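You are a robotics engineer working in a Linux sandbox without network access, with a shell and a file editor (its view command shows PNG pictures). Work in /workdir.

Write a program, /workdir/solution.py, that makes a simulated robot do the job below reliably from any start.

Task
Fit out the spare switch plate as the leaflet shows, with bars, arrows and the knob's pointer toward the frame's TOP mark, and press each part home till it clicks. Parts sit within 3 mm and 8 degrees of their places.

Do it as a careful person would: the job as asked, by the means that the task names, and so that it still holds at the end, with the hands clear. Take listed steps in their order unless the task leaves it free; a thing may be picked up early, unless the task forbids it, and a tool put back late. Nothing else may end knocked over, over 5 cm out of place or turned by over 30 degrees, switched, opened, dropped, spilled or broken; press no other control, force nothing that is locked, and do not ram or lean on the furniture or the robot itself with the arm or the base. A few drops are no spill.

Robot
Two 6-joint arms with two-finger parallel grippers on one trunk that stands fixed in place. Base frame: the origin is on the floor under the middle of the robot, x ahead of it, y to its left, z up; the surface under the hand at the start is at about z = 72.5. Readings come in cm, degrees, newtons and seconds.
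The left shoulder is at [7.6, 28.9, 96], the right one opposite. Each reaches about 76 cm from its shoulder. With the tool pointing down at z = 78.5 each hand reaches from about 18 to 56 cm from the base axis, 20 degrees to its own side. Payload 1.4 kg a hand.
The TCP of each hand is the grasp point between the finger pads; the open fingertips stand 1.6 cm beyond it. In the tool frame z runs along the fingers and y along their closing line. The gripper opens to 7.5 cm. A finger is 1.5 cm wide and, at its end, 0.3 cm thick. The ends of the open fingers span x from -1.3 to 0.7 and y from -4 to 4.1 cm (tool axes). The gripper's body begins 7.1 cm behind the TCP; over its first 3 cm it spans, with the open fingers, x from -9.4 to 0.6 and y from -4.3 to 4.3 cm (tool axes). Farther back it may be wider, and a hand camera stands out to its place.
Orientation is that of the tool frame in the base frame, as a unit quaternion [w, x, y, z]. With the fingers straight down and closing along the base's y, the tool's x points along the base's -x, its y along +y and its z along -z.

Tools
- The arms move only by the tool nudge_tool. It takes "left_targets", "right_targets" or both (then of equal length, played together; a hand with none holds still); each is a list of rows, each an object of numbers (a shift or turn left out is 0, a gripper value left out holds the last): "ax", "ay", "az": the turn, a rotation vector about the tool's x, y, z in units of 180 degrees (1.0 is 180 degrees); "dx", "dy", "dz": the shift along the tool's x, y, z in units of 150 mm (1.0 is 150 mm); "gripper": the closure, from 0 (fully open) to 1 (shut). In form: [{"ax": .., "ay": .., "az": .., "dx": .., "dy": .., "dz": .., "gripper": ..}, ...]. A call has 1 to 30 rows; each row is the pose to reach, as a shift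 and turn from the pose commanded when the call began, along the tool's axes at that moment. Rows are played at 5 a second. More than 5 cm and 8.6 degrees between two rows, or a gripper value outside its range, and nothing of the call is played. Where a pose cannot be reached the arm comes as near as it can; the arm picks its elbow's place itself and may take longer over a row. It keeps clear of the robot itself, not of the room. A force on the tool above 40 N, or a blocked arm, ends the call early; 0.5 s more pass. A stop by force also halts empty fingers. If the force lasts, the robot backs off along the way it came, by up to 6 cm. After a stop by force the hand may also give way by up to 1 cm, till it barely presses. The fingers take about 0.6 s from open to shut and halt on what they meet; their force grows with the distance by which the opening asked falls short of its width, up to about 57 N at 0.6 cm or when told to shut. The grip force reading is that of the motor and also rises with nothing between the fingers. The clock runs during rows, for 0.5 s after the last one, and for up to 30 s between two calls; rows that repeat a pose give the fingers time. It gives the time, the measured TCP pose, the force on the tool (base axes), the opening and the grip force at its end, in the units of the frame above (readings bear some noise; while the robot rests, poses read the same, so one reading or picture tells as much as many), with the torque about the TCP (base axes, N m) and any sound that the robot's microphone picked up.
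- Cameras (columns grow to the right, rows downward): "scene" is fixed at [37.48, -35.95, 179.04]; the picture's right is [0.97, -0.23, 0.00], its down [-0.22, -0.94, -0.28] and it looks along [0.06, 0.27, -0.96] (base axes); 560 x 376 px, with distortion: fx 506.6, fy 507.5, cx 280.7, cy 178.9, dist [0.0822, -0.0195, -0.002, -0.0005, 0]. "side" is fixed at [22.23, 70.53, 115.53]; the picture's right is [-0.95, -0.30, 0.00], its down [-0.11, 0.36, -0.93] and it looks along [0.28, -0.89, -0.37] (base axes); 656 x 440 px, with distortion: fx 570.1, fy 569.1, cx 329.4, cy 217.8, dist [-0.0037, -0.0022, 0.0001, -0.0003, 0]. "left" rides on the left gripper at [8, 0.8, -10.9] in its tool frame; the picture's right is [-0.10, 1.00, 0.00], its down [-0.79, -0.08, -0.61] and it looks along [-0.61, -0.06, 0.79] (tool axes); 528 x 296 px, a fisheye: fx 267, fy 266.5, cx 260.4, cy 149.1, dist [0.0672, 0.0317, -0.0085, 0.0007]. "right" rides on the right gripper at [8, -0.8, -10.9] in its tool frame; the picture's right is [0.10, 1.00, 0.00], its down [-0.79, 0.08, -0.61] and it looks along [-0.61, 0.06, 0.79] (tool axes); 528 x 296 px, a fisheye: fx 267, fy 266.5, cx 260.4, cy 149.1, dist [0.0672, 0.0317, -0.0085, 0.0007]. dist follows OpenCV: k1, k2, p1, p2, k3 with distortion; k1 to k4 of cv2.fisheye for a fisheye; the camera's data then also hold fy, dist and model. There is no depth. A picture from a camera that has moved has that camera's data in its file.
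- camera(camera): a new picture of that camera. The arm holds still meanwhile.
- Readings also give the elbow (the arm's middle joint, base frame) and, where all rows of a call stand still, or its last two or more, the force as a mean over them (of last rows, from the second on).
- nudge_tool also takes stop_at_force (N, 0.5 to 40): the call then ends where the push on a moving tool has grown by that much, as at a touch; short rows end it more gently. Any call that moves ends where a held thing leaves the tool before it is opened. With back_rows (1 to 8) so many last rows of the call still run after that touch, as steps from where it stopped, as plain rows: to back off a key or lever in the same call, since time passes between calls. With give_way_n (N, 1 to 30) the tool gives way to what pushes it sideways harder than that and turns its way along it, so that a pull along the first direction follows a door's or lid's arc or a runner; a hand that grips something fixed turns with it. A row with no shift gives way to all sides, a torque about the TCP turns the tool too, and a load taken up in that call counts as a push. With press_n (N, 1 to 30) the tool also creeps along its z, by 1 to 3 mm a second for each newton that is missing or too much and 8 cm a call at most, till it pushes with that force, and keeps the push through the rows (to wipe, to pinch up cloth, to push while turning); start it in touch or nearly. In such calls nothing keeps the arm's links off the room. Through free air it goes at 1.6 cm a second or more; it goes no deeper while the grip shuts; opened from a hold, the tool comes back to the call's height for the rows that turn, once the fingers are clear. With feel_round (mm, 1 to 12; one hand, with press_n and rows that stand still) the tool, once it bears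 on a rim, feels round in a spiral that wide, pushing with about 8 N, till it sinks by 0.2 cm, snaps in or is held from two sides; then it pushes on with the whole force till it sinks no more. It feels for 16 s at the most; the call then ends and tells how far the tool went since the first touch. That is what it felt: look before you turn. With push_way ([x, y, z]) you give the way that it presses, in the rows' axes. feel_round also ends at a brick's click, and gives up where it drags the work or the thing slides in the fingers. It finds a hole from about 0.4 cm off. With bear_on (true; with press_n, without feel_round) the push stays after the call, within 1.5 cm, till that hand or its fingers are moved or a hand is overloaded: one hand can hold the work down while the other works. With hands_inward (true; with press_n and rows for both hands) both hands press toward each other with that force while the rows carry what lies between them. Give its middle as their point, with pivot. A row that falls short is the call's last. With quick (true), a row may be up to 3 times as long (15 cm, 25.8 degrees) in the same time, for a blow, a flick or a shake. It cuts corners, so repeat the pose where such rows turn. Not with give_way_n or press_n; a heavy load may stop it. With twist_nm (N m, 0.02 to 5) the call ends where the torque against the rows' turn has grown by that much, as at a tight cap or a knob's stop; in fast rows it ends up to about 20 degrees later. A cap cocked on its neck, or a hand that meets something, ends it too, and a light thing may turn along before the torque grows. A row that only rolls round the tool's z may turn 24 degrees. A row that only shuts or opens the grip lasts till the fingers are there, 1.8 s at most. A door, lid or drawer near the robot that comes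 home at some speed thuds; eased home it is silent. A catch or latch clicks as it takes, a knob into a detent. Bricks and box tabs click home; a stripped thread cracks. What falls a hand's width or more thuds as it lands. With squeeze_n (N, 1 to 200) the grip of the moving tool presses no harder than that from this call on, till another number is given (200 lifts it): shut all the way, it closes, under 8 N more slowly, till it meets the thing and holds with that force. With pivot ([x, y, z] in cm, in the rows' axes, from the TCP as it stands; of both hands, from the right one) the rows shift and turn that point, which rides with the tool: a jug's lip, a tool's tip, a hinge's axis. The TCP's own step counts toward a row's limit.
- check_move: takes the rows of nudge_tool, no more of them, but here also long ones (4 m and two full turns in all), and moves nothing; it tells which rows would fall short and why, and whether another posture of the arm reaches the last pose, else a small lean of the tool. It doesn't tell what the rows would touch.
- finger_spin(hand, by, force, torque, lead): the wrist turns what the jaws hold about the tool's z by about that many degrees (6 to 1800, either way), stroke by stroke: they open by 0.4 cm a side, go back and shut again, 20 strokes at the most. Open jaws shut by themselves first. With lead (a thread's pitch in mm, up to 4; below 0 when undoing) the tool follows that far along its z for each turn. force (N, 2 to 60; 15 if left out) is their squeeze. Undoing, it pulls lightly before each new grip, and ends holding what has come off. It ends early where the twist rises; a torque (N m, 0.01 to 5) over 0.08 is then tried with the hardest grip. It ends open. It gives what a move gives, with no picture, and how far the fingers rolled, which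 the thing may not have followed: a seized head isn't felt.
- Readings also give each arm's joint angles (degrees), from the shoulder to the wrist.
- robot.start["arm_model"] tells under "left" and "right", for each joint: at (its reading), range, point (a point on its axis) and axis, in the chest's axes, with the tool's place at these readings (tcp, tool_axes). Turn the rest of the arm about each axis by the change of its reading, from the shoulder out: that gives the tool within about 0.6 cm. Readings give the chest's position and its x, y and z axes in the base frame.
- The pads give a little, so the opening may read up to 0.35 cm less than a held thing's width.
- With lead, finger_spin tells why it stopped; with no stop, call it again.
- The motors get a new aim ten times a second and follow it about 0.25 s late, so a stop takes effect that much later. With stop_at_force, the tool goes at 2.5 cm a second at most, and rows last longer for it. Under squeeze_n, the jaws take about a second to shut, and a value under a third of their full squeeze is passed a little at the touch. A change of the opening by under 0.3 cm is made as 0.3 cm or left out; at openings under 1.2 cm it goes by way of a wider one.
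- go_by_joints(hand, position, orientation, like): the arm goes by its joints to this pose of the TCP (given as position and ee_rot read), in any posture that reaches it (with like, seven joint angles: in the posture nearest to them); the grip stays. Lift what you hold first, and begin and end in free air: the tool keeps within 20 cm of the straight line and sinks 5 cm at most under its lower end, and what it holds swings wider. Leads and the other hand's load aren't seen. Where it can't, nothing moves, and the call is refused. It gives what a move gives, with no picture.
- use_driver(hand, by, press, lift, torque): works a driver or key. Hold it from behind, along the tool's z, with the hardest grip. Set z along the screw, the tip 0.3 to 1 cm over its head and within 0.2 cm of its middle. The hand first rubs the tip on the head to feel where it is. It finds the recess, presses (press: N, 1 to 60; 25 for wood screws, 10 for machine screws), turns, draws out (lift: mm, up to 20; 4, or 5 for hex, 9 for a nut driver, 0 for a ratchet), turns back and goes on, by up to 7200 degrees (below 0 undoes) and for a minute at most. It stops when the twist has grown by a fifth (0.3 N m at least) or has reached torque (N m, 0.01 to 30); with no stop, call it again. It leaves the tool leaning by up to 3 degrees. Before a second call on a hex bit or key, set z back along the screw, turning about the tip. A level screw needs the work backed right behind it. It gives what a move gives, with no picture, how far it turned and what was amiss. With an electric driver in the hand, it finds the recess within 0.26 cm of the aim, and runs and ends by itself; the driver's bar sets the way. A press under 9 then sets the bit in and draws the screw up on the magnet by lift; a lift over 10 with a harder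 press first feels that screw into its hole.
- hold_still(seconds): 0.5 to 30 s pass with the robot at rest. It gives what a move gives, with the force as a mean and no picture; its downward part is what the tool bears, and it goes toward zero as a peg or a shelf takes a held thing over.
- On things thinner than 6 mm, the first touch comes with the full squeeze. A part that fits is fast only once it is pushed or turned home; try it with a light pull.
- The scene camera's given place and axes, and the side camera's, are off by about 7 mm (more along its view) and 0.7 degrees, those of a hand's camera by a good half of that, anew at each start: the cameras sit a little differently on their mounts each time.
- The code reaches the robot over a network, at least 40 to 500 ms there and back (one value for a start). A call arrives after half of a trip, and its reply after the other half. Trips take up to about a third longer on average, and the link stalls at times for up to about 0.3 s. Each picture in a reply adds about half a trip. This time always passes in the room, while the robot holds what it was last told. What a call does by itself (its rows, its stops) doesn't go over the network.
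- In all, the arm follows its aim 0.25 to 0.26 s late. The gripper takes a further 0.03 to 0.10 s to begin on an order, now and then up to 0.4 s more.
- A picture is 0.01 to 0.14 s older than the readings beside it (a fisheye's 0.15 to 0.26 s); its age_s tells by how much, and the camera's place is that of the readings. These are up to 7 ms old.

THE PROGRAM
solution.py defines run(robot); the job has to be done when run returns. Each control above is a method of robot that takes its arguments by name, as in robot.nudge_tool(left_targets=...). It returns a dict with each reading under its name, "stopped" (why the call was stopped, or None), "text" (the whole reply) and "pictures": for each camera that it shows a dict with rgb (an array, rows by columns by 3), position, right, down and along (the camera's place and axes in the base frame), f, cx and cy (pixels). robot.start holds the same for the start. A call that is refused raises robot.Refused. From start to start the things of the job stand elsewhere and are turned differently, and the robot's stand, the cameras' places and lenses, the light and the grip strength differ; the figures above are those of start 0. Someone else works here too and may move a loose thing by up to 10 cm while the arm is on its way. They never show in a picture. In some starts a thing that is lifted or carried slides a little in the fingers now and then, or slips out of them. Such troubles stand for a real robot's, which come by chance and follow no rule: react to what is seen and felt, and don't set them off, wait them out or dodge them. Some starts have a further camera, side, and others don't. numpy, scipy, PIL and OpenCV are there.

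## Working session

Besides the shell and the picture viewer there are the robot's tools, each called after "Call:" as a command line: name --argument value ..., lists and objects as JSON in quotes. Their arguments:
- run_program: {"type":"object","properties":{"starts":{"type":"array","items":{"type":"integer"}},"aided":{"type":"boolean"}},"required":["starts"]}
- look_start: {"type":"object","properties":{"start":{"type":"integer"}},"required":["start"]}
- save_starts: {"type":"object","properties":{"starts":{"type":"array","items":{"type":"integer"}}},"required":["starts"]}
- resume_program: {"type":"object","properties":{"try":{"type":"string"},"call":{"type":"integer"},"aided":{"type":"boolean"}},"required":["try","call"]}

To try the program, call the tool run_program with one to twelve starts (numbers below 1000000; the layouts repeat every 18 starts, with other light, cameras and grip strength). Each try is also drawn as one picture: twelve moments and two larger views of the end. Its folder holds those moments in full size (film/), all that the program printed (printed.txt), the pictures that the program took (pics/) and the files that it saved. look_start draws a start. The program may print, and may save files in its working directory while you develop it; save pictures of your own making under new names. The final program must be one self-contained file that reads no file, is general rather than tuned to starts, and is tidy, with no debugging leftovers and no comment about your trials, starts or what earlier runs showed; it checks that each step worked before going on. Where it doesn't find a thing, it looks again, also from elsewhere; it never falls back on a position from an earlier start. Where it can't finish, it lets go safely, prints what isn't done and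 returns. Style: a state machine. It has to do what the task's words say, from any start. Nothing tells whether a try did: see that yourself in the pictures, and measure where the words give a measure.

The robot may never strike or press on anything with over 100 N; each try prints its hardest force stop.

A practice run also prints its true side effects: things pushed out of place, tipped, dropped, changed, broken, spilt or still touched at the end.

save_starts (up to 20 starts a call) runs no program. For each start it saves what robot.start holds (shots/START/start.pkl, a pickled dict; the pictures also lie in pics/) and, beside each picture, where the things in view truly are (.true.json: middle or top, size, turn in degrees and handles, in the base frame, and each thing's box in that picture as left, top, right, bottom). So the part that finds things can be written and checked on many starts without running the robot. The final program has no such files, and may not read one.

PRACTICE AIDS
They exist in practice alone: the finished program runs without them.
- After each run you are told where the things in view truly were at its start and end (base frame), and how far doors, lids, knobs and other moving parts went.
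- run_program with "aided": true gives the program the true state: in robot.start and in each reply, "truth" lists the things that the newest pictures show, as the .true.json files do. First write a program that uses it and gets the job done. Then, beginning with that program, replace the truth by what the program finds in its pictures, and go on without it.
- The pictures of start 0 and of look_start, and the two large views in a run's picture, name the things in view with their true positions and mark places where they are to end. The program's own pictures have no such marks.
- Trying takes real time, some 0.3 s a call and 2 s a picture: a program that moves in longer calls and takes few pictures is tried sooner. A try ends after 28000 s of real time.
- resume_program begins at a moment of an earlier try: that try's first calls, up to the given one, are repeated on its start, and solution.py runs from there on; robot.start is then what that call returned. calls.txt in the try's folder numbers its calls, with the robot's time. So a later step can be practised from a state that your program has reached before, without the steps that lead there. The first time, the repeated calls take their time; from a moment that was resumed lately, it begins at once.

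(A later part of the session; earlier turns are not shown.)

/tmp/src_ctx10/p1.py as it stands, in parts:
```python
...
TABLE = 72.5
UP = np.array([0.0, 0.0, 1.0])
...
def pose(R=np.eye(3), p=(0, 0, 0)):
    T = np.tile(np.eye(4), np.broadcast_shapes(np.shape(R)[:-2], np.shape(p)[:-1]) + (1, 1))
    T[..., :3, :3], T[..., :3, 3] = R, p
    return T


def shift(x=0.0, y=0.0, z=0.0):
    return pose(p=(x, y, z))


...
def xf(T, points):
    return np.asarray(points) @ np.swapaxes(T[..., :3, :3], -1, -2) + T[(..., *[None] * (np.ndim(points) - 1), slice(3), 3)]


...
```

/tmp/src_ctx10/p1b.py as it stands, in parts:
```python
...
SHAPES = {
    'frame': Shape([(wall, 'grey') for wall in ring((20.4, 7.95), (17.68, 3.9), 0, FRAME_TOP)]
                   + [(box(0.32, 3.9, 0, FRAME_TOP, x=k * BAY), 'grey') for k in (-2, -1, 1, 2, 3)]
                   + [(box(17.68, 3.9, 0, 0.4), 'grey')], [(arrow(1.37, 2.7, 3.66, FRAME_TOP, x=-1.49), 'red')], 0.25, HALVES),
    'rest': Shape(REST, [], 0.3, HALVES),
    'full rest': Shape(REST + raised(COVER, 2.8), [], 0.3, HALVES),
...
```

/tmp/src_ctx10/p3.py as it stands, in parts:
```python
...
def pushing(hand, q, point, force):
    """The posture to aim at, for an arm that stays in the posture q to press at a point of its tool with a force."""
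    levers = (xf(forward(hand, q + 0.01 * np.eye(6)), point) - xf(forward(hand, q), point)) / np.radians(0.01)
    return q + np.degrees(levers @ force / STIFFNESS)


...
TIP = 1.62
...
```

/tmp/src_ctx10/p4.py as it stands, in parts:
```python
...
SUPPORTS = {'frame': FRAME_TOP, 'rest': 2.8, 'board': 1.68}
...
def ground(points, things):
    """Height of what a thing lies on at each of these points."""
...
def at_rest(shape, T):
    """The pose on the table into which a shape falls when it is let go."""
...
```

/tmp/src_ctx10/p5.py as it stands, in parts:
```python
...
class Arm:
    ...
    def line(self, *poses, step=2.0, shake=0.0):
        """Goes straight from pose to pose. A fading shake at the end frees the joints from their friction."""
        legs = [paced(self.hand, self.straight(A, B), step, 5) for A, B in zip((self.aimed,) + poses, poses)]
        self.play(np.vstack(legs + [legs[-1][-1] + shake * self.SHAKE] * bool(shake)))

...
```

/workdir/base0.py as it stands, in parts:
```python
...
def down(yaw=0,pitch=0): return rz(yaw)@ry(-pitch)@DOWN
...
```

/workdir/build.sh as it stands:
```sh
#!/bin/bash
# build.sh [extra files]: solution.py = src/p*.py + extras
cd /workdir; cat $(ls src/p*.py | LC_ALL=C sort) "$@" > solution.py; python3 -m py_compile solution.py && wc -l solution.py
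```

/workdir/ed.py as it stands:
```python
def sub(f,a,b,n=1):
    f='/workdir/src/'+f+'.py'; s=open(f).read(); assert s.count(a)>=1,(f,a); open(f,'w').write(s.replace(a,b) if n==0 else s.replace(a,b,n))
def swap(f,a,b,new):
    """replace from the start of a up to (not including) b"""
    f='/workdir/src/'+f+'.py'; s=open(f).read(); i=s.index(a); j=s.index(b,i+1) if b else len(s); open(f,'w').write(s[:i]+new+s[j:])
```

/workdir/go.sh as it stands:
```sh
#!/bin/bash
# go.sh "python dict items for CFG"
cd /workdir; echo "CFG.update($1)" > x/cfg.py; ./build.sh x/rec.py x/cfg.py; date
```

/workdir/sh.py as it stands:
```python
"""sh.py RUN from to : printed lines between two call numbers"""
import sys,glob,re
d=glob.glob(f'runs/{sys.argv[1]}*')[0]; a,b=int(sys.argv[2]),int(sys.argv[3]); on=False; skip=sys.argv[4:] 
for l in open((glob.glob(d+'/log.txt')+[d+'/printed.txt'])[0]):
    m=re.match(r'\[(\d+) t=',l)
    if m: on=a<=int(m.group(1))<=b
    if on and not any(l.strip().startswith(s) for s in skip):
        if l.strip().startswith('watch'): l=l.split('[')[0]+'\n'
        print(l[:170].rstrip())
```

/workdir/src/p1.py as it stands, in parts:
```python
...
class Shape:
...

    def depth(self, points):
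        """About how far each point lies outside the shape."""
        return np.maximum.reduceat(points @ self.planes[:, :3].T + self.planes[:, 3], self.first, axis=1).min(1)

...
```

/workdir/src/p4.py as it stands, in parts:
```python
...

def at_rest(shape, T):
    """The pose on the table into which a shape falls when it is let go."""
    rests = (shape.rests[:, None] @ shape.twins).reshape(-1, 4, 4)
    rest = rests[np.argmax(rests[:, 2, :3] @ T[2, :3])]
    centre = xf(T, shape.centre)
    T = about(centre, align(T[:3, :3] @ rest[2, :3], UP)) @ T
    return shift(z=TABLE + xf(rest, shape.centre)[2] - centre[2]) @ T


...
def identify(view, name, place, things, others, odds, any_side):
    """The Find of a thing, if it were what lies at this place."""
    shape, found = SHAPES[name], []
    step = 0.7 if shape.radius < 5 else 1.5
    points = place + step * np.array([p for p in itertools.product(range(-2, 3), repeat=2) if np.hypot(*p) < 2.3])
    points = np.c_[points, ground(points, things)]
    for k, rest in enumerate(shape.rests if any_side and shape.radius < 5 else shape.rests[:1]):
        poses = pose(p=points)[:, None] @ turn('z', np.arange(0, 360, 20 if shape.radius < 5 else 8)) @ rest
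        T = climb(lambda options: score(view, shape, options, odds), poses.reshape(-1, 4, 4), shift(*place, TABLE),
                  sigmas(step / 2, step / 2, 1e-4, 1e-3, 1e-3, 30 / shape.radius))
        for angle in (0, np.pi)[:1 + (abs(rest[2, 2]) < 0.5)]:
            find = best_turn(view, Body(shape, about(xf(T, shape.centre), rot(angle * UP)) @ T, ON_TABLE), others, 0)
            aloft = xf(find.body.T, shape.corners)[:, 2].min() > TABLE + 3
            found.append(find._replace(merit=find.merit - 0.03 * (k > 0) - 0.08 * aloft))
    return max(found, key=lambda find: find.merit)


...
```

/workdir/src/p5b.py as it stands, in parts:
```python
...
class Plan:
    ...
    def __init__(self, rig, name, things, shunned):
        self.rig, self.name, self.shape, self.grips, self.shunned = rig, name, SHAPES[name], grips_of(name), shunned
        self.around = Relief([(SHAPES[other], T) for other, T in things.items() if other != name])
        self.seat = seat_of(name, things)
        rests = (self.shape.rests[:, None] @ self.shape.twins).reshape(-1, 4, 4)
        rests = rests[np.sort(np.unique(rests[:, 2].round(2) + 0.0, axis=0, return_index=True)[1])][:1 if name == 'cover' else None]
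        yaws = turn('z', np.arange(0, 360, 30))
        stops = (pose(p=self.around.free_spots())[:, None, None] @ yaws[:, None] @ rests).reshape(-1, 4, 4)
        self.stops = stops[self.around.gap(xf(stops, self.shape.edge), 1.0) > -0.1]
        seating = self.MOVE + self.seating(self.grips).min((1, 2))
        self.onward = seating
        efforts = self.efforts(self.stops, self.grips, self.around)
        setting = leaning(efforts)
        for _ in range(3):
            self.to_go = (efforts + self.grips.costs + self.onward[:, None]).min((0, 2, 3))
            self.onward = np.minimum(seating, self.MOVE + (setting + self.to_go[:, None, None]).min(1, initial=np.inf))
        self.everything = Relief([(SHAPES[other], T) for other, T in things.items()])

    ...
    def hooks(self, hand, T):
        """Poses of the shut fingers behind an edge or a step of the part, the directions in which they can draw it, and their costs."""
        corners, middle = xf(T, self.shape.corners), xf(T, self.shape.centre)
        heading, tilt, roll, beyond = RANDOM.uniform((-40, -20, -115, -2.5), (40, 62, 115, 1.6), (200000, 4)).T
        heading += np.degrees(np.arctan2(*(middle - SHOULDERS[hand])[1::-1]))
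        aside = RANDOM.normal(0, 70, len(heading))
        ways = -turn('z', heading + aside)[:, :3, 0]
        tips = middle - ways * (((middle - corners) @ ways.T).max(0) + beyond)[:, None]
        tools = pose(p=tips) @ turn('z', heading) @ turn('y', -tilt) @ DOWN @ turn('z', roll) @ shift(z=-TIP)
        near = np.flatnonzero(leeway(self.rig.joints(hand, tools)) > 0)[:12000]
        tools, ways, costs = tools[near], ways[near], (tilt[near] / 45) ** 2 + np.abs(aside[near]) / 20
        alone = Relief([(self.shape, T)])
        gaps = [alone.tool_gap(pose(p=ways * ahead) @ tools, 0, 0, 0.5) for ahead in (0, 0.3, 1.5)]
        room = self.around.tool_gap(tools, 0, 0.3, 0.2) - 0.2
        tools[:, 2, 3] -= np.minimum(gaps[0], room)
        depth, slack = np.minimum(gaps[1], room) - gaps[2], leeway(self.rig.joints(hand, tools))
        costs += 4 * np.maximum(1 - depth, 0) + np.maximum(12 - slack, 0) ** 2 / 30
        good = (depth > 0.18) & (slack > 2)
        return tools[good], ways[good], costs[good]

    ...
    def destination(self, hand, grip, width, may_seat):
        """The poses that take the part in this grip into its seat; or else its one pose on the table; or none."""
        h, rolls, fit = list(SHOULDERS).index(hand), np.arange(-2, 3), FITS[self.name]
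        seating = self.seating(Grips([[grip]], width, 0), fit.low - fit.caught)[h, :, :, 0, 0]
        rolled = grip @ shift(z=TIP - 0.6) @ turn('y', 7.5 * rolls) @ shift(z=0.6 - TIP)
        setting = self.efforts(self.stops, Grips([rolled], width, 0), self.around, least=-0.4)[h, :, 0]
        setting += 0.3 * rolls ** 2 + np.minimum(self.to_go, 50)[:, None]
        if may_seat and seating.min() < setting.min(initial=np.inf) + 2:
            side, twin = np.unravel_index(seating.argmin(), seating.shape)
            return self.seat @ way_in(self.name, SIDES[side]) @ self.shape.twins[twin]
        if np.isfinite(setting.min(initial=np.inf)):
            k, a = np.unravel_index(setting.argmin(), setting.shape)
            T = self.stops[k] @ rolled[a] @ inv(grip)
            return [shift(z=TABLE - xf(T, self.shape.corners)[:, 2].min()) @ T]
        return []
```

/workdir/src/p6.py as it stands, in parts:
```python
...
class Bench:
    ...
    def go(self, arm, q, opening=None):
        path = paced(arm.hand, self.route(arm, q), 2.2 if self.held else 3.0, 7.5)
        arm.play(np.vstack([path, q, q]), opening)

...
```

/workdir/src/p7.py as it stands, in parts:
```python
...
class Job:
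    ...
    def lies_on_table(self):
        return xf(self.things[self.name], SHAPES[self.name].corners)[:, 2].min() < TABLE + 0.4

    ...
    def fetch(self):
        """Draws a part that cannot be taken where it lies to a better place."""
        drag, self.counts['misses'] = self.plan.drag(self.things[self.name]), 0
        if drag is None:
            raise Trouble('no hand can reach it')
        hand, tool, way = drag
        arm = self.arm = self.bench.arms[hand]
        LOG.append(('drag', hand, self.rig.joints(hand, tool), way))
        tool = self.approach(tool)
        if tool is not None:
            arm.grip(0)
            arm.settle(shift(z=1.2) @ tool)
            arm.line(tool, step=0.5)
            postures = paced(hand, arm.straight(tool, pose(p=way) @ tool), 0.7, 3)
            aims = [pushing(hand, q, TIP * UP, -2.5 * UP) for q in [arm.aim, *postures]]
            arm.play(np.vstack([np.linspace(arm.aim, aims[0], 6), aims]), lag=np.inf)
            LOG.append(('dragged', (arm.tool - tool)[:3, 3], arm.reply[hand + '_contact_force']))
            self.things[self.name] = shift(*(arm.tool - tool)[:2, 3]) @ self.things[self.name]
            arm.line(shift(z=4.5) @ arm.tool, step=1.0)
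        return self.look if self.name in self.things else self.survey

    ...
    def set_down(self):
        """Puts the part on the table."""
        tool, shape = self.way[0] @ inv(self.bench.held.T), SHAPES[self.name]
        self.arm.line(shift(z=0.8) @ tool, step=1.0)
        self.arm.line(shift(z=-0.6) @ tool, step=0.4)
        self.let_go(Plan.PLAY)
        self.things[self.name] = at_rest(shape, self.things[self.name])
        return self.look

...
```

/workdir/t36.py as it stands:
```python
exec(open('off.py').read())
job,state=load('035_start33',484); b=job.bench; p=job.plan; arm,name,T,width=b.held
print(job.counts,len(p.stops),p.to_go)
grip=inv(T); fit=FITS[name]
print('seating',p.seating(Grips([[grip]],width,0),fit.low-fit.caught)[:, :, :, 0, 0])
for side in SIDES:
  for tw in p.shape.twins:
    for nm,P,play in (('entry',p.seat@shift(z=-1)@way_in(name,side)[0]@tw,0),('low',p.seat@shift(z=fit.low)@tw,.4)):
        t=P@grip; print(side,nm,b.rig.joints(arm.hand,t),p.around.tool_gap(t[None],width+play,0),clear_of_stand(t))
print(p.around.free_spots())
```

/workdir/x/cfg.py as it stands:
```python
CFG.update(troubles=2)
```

```bash
cd /workdir && python3 - <<'E'
from ed import *
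sub('p5b',"costs += 4 * np.maximum(1 - depth, 0) + np.maximum(12 - slack, 0) ** 2 / 30","costs += 1.5 / np.clip(depth, 0.1, 1) + np.maximum(12 - slack, 0) ** 2 / 30")
sub('p5b',"""self.shape.edge), 1.0) > -0.1]
""","""self.shape.edge), 1.0) > -0.1]
        if name == 'cover' and 'rest' in things:
            self.stops = np.concatenate([self.stops, things['rest'] @ shift(z=SUPPORTS['rest']) @ self.shape.twins])
""")
sub('p5b',"return [shift(z=TABLE - xf(T, self.shape.corners)[:, 2].min()) @ T]","return [shift(z=self.shape.bottom(self.stops[k]) - self.shape.bottom(T)) @ T]")
sub('p1','''    def depth(self, points):''','''    def bottom(self, T):
        """Height of the lowest corner in a pose."""
        return xf(T, self.corners)[:, 2].min()

    def depth(self, points):''')
sub('p4',"aloft = xf(find.body.T, shape.corners)[:, 2].min() > TABLE + 3","aloft = shape.bottom(find.body.T) > TABLE + 3")
sub('p4','''def at_rest(shape, T):
    """The pose on the table into which a shape falls when it is let go."""''','''def at_rest(shape, T, things):
    """The pose into which a shape falls when it is let go."""''')
sub('p4',"return shift(z=TABLE + xf(rest, shape.centre)[2] - centre[2]) @ T","return shift(z=ground(centre[None], things)[0] - shape.bottom(T)) @ T")
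sub('p7',"at_rest(shape, self.things[self.name])","at_rest(shape, self.things[self.name], self.things)")
sub('p7',"return xf(self.things[self.name], SHAPES[self.name].corners)[:, 2].min() < TABLE + 0.4","return SHAPES[self.name].bottom(self.things[self.name]) < TABLE + 0.4")
sub('p7',"""            arm.line(tool, step=0.5)
            postures""","""            arm.line(shift(z=-0.8) @ tool, step=0.5)
            postures""")
sub('p7',"aims = [pushing(hand, q, TIP * UP, -2.5 * UP) for q in [arm.aim, *postures]]","aims = [pushing(hand, q, TIP * UP, -3 * UP) for q in postures]")
sub('p7','''"""Puts the part on the table."""''','''"""Puts the part down."""''')
E
grep -n "at_rest" src/*.py *.py x/*.py | head; python3 t36.py | head -3; python3 sh.py 035_start27 838 880; python3 sh.py 035_start30 601 635; python3 sh.py 035_start44 625 680;  python3 sh.py 035_start32 127 145; python3 sh.py 035_start44 907 935
```

```text
src/p4.py:125:def at_rest(shape, T, things):
src/p7.py:211:        self.things[self.name] = at_rest(shape, self.things[self.name], self.things)
solution.py:811:def at_rest(shape, T):
solution.py:1816:        self.things[self.name] = at_rest(shape, self.things[self.name])
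tp.py:16:        th[n]=at_rest(SHAPES[n],D[0])
Counter({'carry': 3, 'with this grip': 2, 'survey': 1, 'look': 1, 'grasp': 1, 'insert': 1, 'recover': 1, 'misses': 0}) 14 [6.23 6.23 6.23 6.23 6.23 6.23 6.23 6.23 6.23 6.23 6.23 6.23 6.52 6.52]
seating [[[inf inf]
  [inf inf]]
[838 t=1398 cpu=114] guard choose
[838 t=1398 cpu=114] knob survey
    recheck board:0.83/0.34
[840 t=1401 cpu=114] knob look
    observe knob [('knob', -0.27, 0.21), ('knob', -0.29, 0.1)]
[843 t=1405 cpu=115] knob survey
    recheck board:0.82/0.33 board:0.85/0.33 board:0.86/0.33 rest:0.91/0.23
[852 t=1420 cpu=118] knob sweep
    knob 0.7841063927352435
[601 t=1065 cpu=72] cover choose
[601 t=1065 cpu=72] blue rocker survey
    recheck blue rocker:0.52/0.07 board:0.56/0.01 red rocker:0.67/0.04 yellow rocker:0.69/0.02
[603 t=1068 cpu=72] blue rocker look
    ODD 605 {'right hand out of reach, approached as far as the arm can': "row 21 (row 21: the arm would meet the robot's body; short by 1.4 cm and 2.0 degrees)"}
    observe blue rocker [('blue rocker', 0.31, 0.74), ('blue rocker', 0.02, 0.29)]
[607 t=1080 cpu=73] blue rocker survey
    recheck board:0.58/0.02 board:0.63/0.01 board:0.63/0.01 red rocker:0.67/0.03
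[616 t=1095 cpu=73] blue rocker sweep
    blue rocker 0.7038881731033325
[622 t=1104 cpu=74] blue rocker look
    observe blue rocker [('blue rocker', 0.52, 0.82), ('blue rocker', 0.82, 0.88)]
    around [('board', 0.98, 93), ('yellow rocker', 0.72, 54), ('red rocker', 0.89, 133)]
    camera [ 0.09  0.01  0.03  0.05 -0.22 -0.04]
[625 t=1108 cpu=75] blue rocker grasp
    pick right 4.4 [-12.42  59.45  66.16  55.41   0.32  70.02] [0.05 0.   0.35] [-0.  0. -1.]
    settle [-0.42  1.38 -0.31]
    observe blue rocker [('blue rocker', 0.86, 0.91)]
    around [('board', 1.0, 66), ('yellow rocker', 0.0, 0), ('red rocker', 1.0, 52)]
    camera [ 0.03 -0.01 -0.02 -0.07 -0.06 -0.02]
    settle [ 0.02  0.09 -0.09]
    gripped [ 0.05 -0.01  0.05] 4.28
[625 t=1020 cpu=75] blue rocker choose
[625 t=1020 cpu=75] yellow rocker survey
    recheck board:0.76/0.21 red rocker:0.79/0.16 guard:0.8/0.18 knob:0.93/0.01
[628 t=1024 cpu=75] yellow rocker look
    observe yellow rocker [('yellow rocker', -0.32, 0.28), ('yellow rocker', -0.18, 0.5)]
[631 t=1028 cpu=76] yellow rocker survey
    recheck board:0.75/0.21 red rocker:0.75/0.16 board:0.76/0.22 board:0.76/0.21
[640 t=1042 cpu=77] yellow rocker sweep
    yellow rocker 0.8053956567017792
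[667 t=1078 cpu=79] yellow rocker look
    observe yellow rocker [('yellow rocker', 0.71, 0.85), ('yellow rocker', 0.72, 0.85)]
    around [('board', 0.91, 187), ('red rocker', 0.96, 94)]
    camera [-0.01  0.01 -0.06  0.05  0.06  0.01]
[670 t=1082 cpu=80] yellow rocker grasp
    pick right 2.1 [ 27.16  70.44  46.3   35.89 -11.13  20.41] [0.   0.12 0.4 ] [ 0.    0.5  -0.87]
    settle [ 0.07 -0.03  0.01]
    observe yellow rocker [('yellow rocker', 0.88, 0.93)]
    around [('board', 0.81, 193), ('red rocker', 0.91, 187)]
    camera [-0.02  0.04 -0.08  0.19  0.09 -0.03]
    settle [-0.1  -0.08 -0.11]
    gripped [ 0.14 -0.11  0.06] 2.04
[127 t=202 cpu=18] socket choose
[127 t=202 cpu=18] regulator survey
    recheck guard:0.57/0.02 red rocker:0.79/0.01 blank:0.79/0.02 yellow rocker:0.8/0.38
[129 t=204 cpu=18] regulator look
    observe regulator [('regulator', -0.37, 0.08), ('regulator', -0.22, 0.28), ('blank', -0.19, 0.11), ('knob', -0.2, 0.1)]
[132 t=207 cpu=20] regulator survey
    recheck guard:0.57/0.01 guard:0.58/0.01 red rocker:0.77/0.01 red rocker:0.77/0.01
    regulator 0.9064496051927683
[137 t=217 cpu=21] regulator look
    observe regulator [('regulator', 0.71, 0.77), ('regulator', 0.71, 0.77), ('blank', 0.17, 0.21), ('knob', 0.13, 0.33)]
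    around [('frame', 0.38, 434), ('socket', 0.4, 52)]
    camera [ 0.03 -0.04  0.01 -0.14 -0.26  0.01]
[140 t=226 cpu=23] regulator grasp
    pick left 4.41 [-31.1   41.59 100.15  36.95  -2.08  38.89] [0.   0.05 1.99] [-0. -0. -1.]
    settle [ 0.02  0.01 -0.08]
    observe regulator [('regulator', 0.83, 0.81)]
    around [('frame', 0.85, 328), ('socket', 0.93, 218)]
    camera [ 0.03 -0.02 -0.02 -0.25 -0.01  0.  ]
    settle [-0.08  0.04 -0.09]
    gripped [ 0.07 -0.07  0.09] 4.35
[907 t=1468 cpu=118] guard choose
[907 t=1468 cpu=118] knob survey
    recheck board:0.87/0.41 knob:0.95/0.0
[909 t=1472 cpu=118] knob look
    observe knob [('knob', 0.9, 0.95), ('knob', 0.9, 0.95)]
    around [('cover', 0.69, 282)]
    camera [ 0.07 -0.06  0.12 -0.13 -0.19  0.  ]
[912 t=1476 cpu=119] knob grasp
    pick left 2.36 [-21.07  26.2  135.11  19.89  -0.31 -61.87] [0.02 0.04 0.45] [-0. -0. -1.]
    settle [ 0.03 -0.06  0.05]
    observe knob [('knob', -0.4, 0.24)]
[917 t=1489 cpu=122] knob survey
    recheck board:0.9/0.41 rest:0.9/0.14 board:0.91/0.42
    knob 0.931147170242793
[922 t=1496 cpu=123] knob look
    observe knob [('knob', 0.79, 0.97), ('knob', 0.32, 0.46)]
    around []
    camera [ 0.   -0.03 -0.03 -0.11  0.01 -0.02]
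[927 t=1508 cpu=124] knob grasp
    pick left 2.36 [-28.94  51.42 110.68  56.35  -0.59  -0.06] [-0.11  0.03  0.92] [-0.59  0.16 -0.79]
    settle [ 0.05 -0.04  0.02]
    observe knob [('knob', 1.05, 1.0)]
    around []
    camera [ 0.02 -0.01 -0.09 -0.05 -0.17 -0.01]
    settle [-0.02 -0.09  0.01]
    gripped [-0.02 -0.09 -0.03] 2.28
```

```bash
cd /workdir && sed -i 's/at_rest(SHAPES\[n\],D\[0\])/at_rest(SHAPES[n],D[0],th)/' tp.py
./go.sh "troubles=4,repeat=9,until=('blue rocker','survey'),resume=('035_start33',480)"
```

```text
2040 solution.py
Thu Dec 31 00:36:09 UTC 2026
```

Call:
resume_program --try "035_start33" --call 480

```text
start 33: the program ran to its end; ended at 938 s after 69 calls; force stops 4, the hardest at 40 N; side effects: none; picture: runs/037_start33/film.png
truly, at the start (base frame, cm): socket module middle [33.0, -16.9, 74.1], turned -19.0 degrees; fan regulator middle [41.0, 13.4, 74.5], turned 37.0 degrees; blank module middle [29.6, -32.4, 73.5], turned 152.0 degrees; blue switch module middle [30.1, -9.1, 73.5], turned 39.0 degrees; blue barred rocker middle [58.5, -38.7, 74.6], turned -110.0 degrees; yellow switch module middle [42.7, -19.9, 73.5], turned -83.0 degrees; yellow barred rocker middle [62.0, -29.0, 74.6], turned -110.0 degrees; red switch module middle [45.3, -31.0, 73.5], turned -52.0 degrees; red barred rocker middle [60.2, -33.8, 74.6], turned -110.0 degrees; regulator knob middle [55.5, 16.9, 73.2], turned -94.0 degrees; socket guard middle [67.2, -20.8, 73.6], turned -36.0 degrees; plate cover middle [62.1, -2.1, 75.7], turned -85.0 degrees; rocker board middle [60.2, -33.8, 73.5], turned -110.0 degrees; cover rest middle [62.1, -2.1, 73.9], turned -85.0 degrees
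truly, at the end (base frame, cm): socket module middle [48.0, 4.5, 75.7], turned -90.0 degrees; fan regulator middle [48.0, -2.2, 76.2], turned -90.0 degrees; blank module middle [48.0, -10.1, 75.7], turned -90.0 degrees; blue switch module middle [48.0, 1.2, 75.9], turned 90.0 degrees; blue barred rocker middle [58.5, -38.7, 74.6], turned -110.0 degrees; yellow switch module middle [48.0, -5.6, 75.9], turned -90.0 degrees; yellow barred rocker middle [62.0, -29.0, 74.6], turned -110.0 degrees; red switch module middle [48.0, -7.8, 75.9], turned -90.0 degrees; red barred rocker middle [60.2, -33.8, 74.6], turned -110.0 degrees; regulator knob middle [55.5, 16.9, 73.2], turned -94.0 degrees; socket guard middle [67.2, -20.8, 73.6], turned -36.0 degrees; plate cover middle [60.0, 0.2, 75.7], turned -85.0 degrees; cover rest middle [62.1, -2.1, 73.9], turned -85.0 degrees; switch plate leaflet middle [86.8, -16.0, 85.8], turned -106.0 degrees; rocker board middle [60.2, -33.8, 73.5], turned -110.0 degrees
cover @480: ca sd lk gr {496 {'stopped in row 10 (left hand)': 'the force on the tool passe} <cover: stopped in row 10 (left hand): the force on the tool passed its limit at 40 N (the > RECOVER(496) sv lk {500 {'stopped in row 2 (left hand)': 'the force on the tool passed} <cover: stopped in row 2 (left hand): the force on the tool passed its limit at 40 N (the r> RECOVER(500) sv(501) lk(503) gr {520 {'stopped in row 2 (left hand)': 'the force on the tool passed} <cover: stopped in row 2 (left hand): the force on the tool passed its limit at 40 N (the r> RECOVER(520) {521 {'stopped in row 5 (left hand)': 'the force on the tool passed} <cover: stopped in row 5 (left hand): the force on the tool passed its limit at 40 N (the r> RECOVER(521) sv(522) lk(526) gr(529) <cover: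 the fingers do not get round it> RECOVER(549) <STOPPED>
```

```bash
cd /workdir && python3 sh.py 037_start33 480 550 | cut -c1-330
```

```text
[480 t=814 cpu=2] cover carry
    held [0.64, 0.65] [ 0.02 -0.   -0.07  0.88  5.1   0.03] 2.06
    held [0.79, 0.79] [ 0.01  0.   -0.03 -0.1   0.1   0.08] 2.06
[485 t=821 cpu=3] cover set_down
[490 t=829 cpu=3] cover look
    observe cover [('cover', 0.77, 0.91), ('cover', 0.78, 0.91)]
    around [('rest', 0.78, 216), ('frame', 0.28, 272)]
    camera [-0.02 -0.   -0.11  0.02  0.08  0.02]
[493 t=833 cpu=3] cover grasp
    pick left 2.2032572088794358 [-33.4   73.82  36.68  42.6   -3.43  57.71] [-1.04 -3.28 -0.09] [ 0.26  0.27 -0.93]
    ODD 496 {'stopped in row 10 (left hand)': 'the force on the tool passed its limit at 40 N (the readings are from after the stop); the commanded pose is now the measur
cover: stopped in row 10 (left hand): the force on the tool passed its limit at 40 N (the readings are from after the stop); the commanded pose is now the measured one
[496 t=850 cpu=4] cover recover
[497 t=851 cpu=4] cover survey
    recheck guard:0.64/0.0 yellow rocker:0.74/0.01 red rocker:0.75/0.0 blue rocker:0.77/0.01
[499 t=853 cpu=4] cover look
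    ODD 500 {'stopped in row 2 (left hand)': 'the force on the tool passed its limit at 40 N (the readings are from after the stop); the commanded pose is now the measure
cover: stopped in row 2 (left hand): the force on the tool passed its limit at 40 N (the readings are from after the stop); the commanded pose is now the measured one
[500 t=854 cpu=4] cover recover
[501 t=856 cpu=4] cover survey
    recheck guard:0.63/0.0 yellow rocker:0.74/0.0 red rocker:0.75/0.0 blue rocker:0.76/0.0
[503 t=857 cpu=4] cover look
    observe cover [('cover', 0.87, 0.98), ('cover', 0.52, 0.65)]
    around [('rest', 0.69, 171), ('frame', 0.33, 251)]
    camera [-0.06 -0.02 -0.22 -0.13  0.3  -0.04]
[506 t=861 cpu=5] cover grasp
    pick left 2.2032572088794358 [-33.44  74.09  35.64  43.28  -2.85  57.44] [-1.04 -3.28 -0.09] [ 0.26  0.27 -0.93]
    settle [-0.51  0.24 -1.39]
    observe cover [('cover', 0.82, 0.91)]
    around [('rest', 0.44, 121), ('frame', 0.39, 523)]
    camera [-0.04  0.03 -0.19  0.14  0.22  0.01]
    settle [ 0.16 -0.07 -0.07]
    ODD 520 {'stopped in row 2 (left hand)': 'the force on the tool passed its limit at 40 N (the readings are from after the stop); the commanded pose is now the measure
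cover: stopped in row 2 (left hand): the force on the tool passed its limit at 40 N (the readings are from after the stop); the commanded pose is now the measured one
[520 t=885 cpu=5] cover recover
    ODD 521 {'stopped in row 5 (left hand)': 'the force on the tool passed its limit at 40 N (the readings are from after the stop); the commanded pose is now the measure
cover: stopped in row 5 (left hand): the force on the tool passed its limit at 40 N (the readings are from after the stop); the commanded pose is now the measured one
[521 t=887 cpu=5] cover recover
[522 t=889 cpu=5] cover survey
    recheck guard:0.63/0.0 yellow rocker:0.75/0.0 red rocker:0.76/0.01 blue rocker:0.76/0.01
[526 t=892 cpu=6] cover look
    observe cover [('cover', 0.82, 0.92), ('cover', 0.82, 0.92)]
    around [('rest', 0.64, 95), ('frame', 0.26, 203)]
    camera [-0.04 -0.01 -0.16 -0.03  0.22 -0.02]
[529 t=896 cpu=6] cover grasp
    pick left 2.2032572088794358 [-35.49  74.01  35.54  48.02   3.98  54.78] [-1.09 -3.27 -0.11] [ 0.13  0.27 -0.95]
    settle [-0.44  0.34 -1.27]
    observe cover [('cover', 0.78, 0.86)]
    around [('rest', 0.84, 116), ('frame', 0.27, 384)]
    camera [-0.04  0.04 -0.14  0.23  0.16  0.03]
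    settle [ 0.43 -0.36  0.83]
    settle [-0.24  0.25 -0.69]
    settle [-0.15  0.12 -0.16]
    settle [ 0.18 -0.2   0.18]
    settle [ 0.26 -0.07  0.54]
cover: the fingers do not get round it
[549 t=938 cpu=7] cover recover
STOPPED
```

View /workdir/runs/037_start33/film.png

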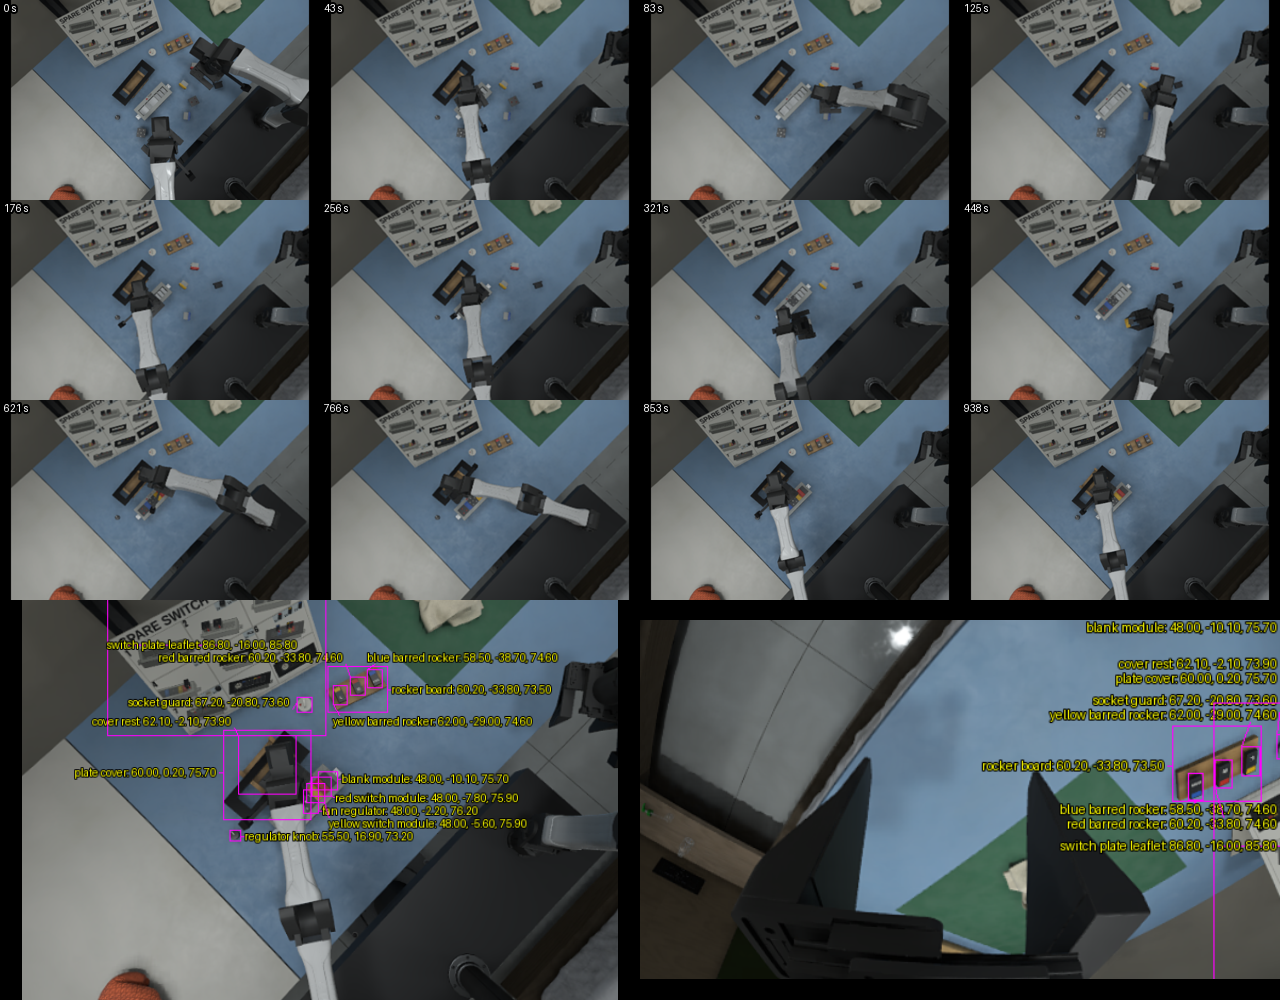

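```bash
cd /workdir && ls && cat go.sh build.sh && wc -l src/*.py && cat t35.py
```

```text
__pycache__
base0.py
build.sh
cam8.pkl
camposes.pkl
colstat.py
dev.py
devfit.py
e1.py
e2.py
ed.py
f1.py
f2.py
f3.py
finger.npy
fit_fingers.py
gb.pkl
gb.py
geo.py
go.sh
kin_test.py
ks.py
lag.py
lag2.py
layouts.pkl
leaf.py
mkframes.py
mo.py
mont.py
mont2.py
mounts.pkl
o1.txt
o2.txt
off.py
pics
pm.py
pr.py
runs
scenecam.pkl
sh.py
shots
show.py
sm.py
solution.py
src
start0
t1.py
t10.py
t11.py
t12.py
t13.py
t14.py
t15.py
t16.py
t17.py
t18.py
t19.py
t2.py
t20.py
t21.py
t22.py
t23.py
t24.py
t25.py
t26.py
t27.py
t28.py
t29.py
t3.py
t30.py
t31.py
t32.py
t33.py
t34.py
t35.py
t36.py
t37.py
t38.py
t39.py
t4.py
t5.py
t6.py
t7.py
t8.py
t9.py
tp.py
tq.py
v
x
#!/bin/bash
# go.sh "python dict items for CFG"
cd /workdir; echo "CFG.update($1)" > x/cfg.py; ./build.sh x/rec.py x/cfg.py; date
#!/bin/bash
# build.sh [extra files]: solution.py = src/p*.py + extras
cd /workdir; cat $(ls src/p*.py | LC_ALL=C sort) "$@" > solution.py; python3 -m py_compile solution.py && wc -l solution.py
   224 src/p1.py
   124 src/p1b.py
   241 src/p2.py
   101 src/p3.py
   213 src/p4.py
   172 src/p5.py
   252 src/p5b.py
   296 src/p6.py
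   322 src/p7.py
  1945 total
exec(open('off.py').read())
for n0,n1 in ((450,465),(504,520),(242,258)):
    job,state=load('035_start38',n1 if os.path.exists(f'/workdir/runs/035_start38/st/{n1}.pkl') else n0); b=job.bench; r=b.robot.r; a=b.arms['left']
    print(n0,{k:xf(T,SHAPES[k].centre) for k,T in b.things.items() if k in('blank','yellow switch')})
    for k in range(n0,n1):
        e=r.log[k]
        if e[0]=='camera': print(k+1,'camera',r.files[k][-14:]); continue
        a.note(e[2]); print(k+1,e[0],len(e[1].get('left_targets',[])),'tip',xf(a.tool,TIP*UP),a.q,e[2]['left_contact_force'],e[2]['left_gripper_width'])
```

```bash
cd /workdir && cat src/p5.py
```

```text
# ---------------------------------------------------------------- the arms

class Rig:
    """Kalman filter on the errors of the robot, in a world that is tied to the frame.

    The robot's stand has a shift and a turn. Each arm has joint offsets, a shift of its shoulder, a twist of its
    camera, and further joint offsets that hold only near one posture.
    """
    JOINTS, SHOULDER, MOUNT, LOCAL = np.arange(6), np.arange(6, 9), np.arange(9, 15), np.arange(15, 21)
    LOCAL_SPREAD = np.array([0.1, 0.15, 0.2, 0.25, 0.3, 0.3])
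    FIRST = {'left': 3, 'right': 24}

    def __init__(self):
        arm = np.r_[0.7, 1.2, 1.5, 2.5, 2.0, 2.5, 0.7, 0.5, 0.35, 0.25, 0.25, 0.45, [0.008] * 3, self.LOCAL_SPREAD]
        self.x, self.P = np.zeros(45), np.diag(np.r_[1.8, 1.8, 0.5, arm, arm] ** 2)
        self.postures = {}

    def errors(self, hand, x=None):
        """Pose of the arm's base, offsets of its joints, and the camera's pose on the tool."""
        x = self.x if x is None else x
        own = x[self.FIRST[hand]:]
        base = shift(x[0], x[1]) @ turn('z', x[2]) @ pose(p=own[self.SHOULDER])
        return base, own[self.JOINTS] + own[self.LOCAL], MOUNTS[hand] @ twist(own[self.MOUNT])

    def tool(self, hand, q, x=None):
        base, offsets, _ = self.errors(hand, x)
        return base @ forward(hand, q + offsets)

    def camera(self, hand, q, x=None):
        return self.tool(hand, q, x) @ self.errors(hand, x)[2]

    def joints(self, hand, T):
        """The joint angles to ask for, to bring the tool truly to these poses."""
        base, offsets, _ = self.errors(hand)
        return joints(hand, inv(base) @ T) - offsets

    def move_on(self, hand, q):
        """Forgets as much of the local offsets as the posture has changed."""
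        kept = 0.9 * np.exp(-np.linalg.norm(q - self.postures.get(hand, q)) / 30)
        self.postures[hand], local = q, self.FIRST[hand] + self.LOCAL
        self.x[local] *= kept
        self.P[local] *= kept
        self.P[:, local] *= kept
        self.P[local, local] += (1 - kept ** 2) * self.LOCAL_SPREAD ** 2

    def doubt(self, hand):
        """Allows for larger local offsets than usual."""
        local = self.FIRST[hand] + self.LOCAL
        self.P[local, local] += (3 * self.LOCAL_SPREAD) ** 2

    def expect(self, model):
        """The pose that a model of the errors gives, its Jacobian and its information."""
        T = model(self.x)
        J = np.array([between(T, model(self.x + step)) for step in 1e-4 * np.eye(len(self.x))]).T / 1e-4
        return T, J, np.linalg.inv(J @ self.P @ J.T + 1e-10 * np.eye(6))

    def learn(self, model, T, information):
        """Takes in a pose that was fitted under the model's own prior, and what the picture told of it."""
        _, J, prior = self.expect(model)
        gain = self.P @ J.T @ prior
        for _ in range(3):
            self.x = self.x + gain @ between(model(self.x), T)
        information = information @ np.linalg.inv(np.eye(6) + np.linalg.inv(sigmas(*[0.04] * 3, *[0.12] * 3)) @ information)
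        self.P = self.P - gain @ (np.linalg.inv(prior) - np.linalg.inv(prior + information)) @ gain.T


class Trouble(Exception):
    """A step did not work."""


def paced(hand, path, length, angle):
    """As few of a dense path's postures as keep each row within a length and an angle. A nearly straight elbow goes slower."""
    path = within_limits(path)
    poses, changes = forward(hand, path), np.abs(np.diff(path, axis=0))
    steps = inv(poses[:-1]) @ poses[1:]
    changes[:, 2] *= 1 + np.maximum(42 - path[1:, 2], 0) / 6
    turns = np.maximum(np.degrees(np.linalg.norm(rotvec(steps[:, :3, :3]), axis=1)), changes.max(1))
    costs = np.maximum(np.linalg.norm(steps[:, :3, 3], axis=1) / length, turns / angle)
    spent = np.r_[0, np.cumsum(costs + 1e-9)]
    marks = np.linspace(0, spent[-1], int(spent[-1]) + 2)[1:]
    return np.stack([np.interp(marks, spent, joint) for joint in path.T], 1)


class Arm:
    """One arm. Poses that it takes and gives are true ones, as far as the rig knows."""
    SHAKE = np.outer(np.repeat([0.6, -0.48, 0.36, -0.26, 0.17, -0.09, 0], 2), [0.7, 1, -1, 1, 1, 1])

    def __init__(self, robot, rig, hand):
        self.robot, self.rig, self.hand, self.clicks = robot, rig, hand, 0
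        self.note(robot.start)
        self.aim = self.q

    def note(self, reply):
        w, x, y, z = reply[self.hand + '_ee_rot']
        self.q = joints(self.hand, pose(Rotation.from_quat([x, y, z, w]).as_matrix(), reply[self.hand + '_position']))
        self.opening, self.reply = reply[self.hand + '_gripper_width'], reply
        self.clicks += any(sound in str(reply.get('heard')) for sound in ('snap', 'click'))

    @property
    def tool(self):
        return self.rig.tool(self.hand, self.q)

    @property
    def aimed(self):
        return self.rig.tool(self.hand, self.aim)

    def rest(self):
        """Waits till the arm stands still."""
        for _ in range(6):
            before = self.q
            self.note(self.robot.hold_still(seconds=0.5))
            if np.abs(self.q - before).max() < 0.15:
                break

    def play(self, path, opening=None, lag=3.0):
        """Plays postures as rows. If the arm is stopped or lags too far, it aims at where it has got to."""
        for first in range(0, len(path), 30):
            part = within_limits(np.array(path[first:first + 30]))
            start = forward(self.hand, self.aim)
            rows = [dict(zip(('dx', 'dy', 'dz', 'ax', 'ay', 'az'), (between(start, T) / np.repeat([15, np.pi], 3)).tolist()))
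                    for T in forward(self.hand, part)]
            if opening is not None:
                rows = [dict(row, gripper=float(np.clip(1 - opening / 7.5, 0, 1))) for row in rows]
            self.note(self.robot.nudge_tool(**{self.hand + '_targets': rows}))
            self.aim, stopped = part[-1], self.reply['stopped']
            if not stopped and apart(self.aimed, self.tool)[0] > lag:
                self.rest()
            if stopped or apart(self.aimed, self.tool)[0] > lag:
                self.aim = self.q
                raise Trouble(stopped or f'the {self.hand} arm fell short')

    def straight(self, A, B):
        """Dense postures along the straight way between two poses."""
        return self.rig.joints(self.hand, A @ twist(np.linspace(0, 1, 25)[:, None] * between(A, B)))

    def line(self, *poses, step=2.0, shake=0.0):
        """Goes straight from pose to pose. A fading shake at the end frees the joints from their friction."""
        legs = [paced(self.hand, self.straight(A, B), step, 5) for A, B in zip((self.aimed,) + poses, poses)]
        self.play(np.vstack(legs + [legs[-1][-1] + shake * self.SHAKE] * bool(shake)))

    def settle(self, T, within=0.3):
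        """Goes the short way to a pose in free air, and takes the place where it comes to rest for its aim."""
        for _ in range(4):
            self.line(T, step=1.2, shake=0.9)
            self.rest()
            self.aim = self.q
            miss = apart(T, self.tool)[0]
            LOG.append(('settle', (T - self.tool)[:3, 3]))
            if not within < miss < 1:
                break

    def relax(self):
        """Takes back whatever the arm presses with."""
        self.play(paced(self.hand, np.linspace(self.aim, self.q, 25), 2.5, 6))

    def press(self, point, forces):
        """Presses straight down with a point of the tool, harder and harder till it clicks."""
        clicks = self.clicks
        with contextlib.suppress(Trouble):
            for force in forces:
                aim = pushing(self.hand, self.q, point, -force * UP)
                self.play(paced(self.hand, np.linspace(self.aim, aim, 25), 1.2, 4), lag=np.inf)
                LOG.append(('press', force, xf(self.tool, point), self.reply[self.hand + '_contact_force'], self.clicks - clicks))
                if self.clicks > clicks:
                    break
        with contextlib.suppress(Trouble):
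            self.relax()

    def grip(self, opening):
        self.play([self.aim] * 4, opening)
```

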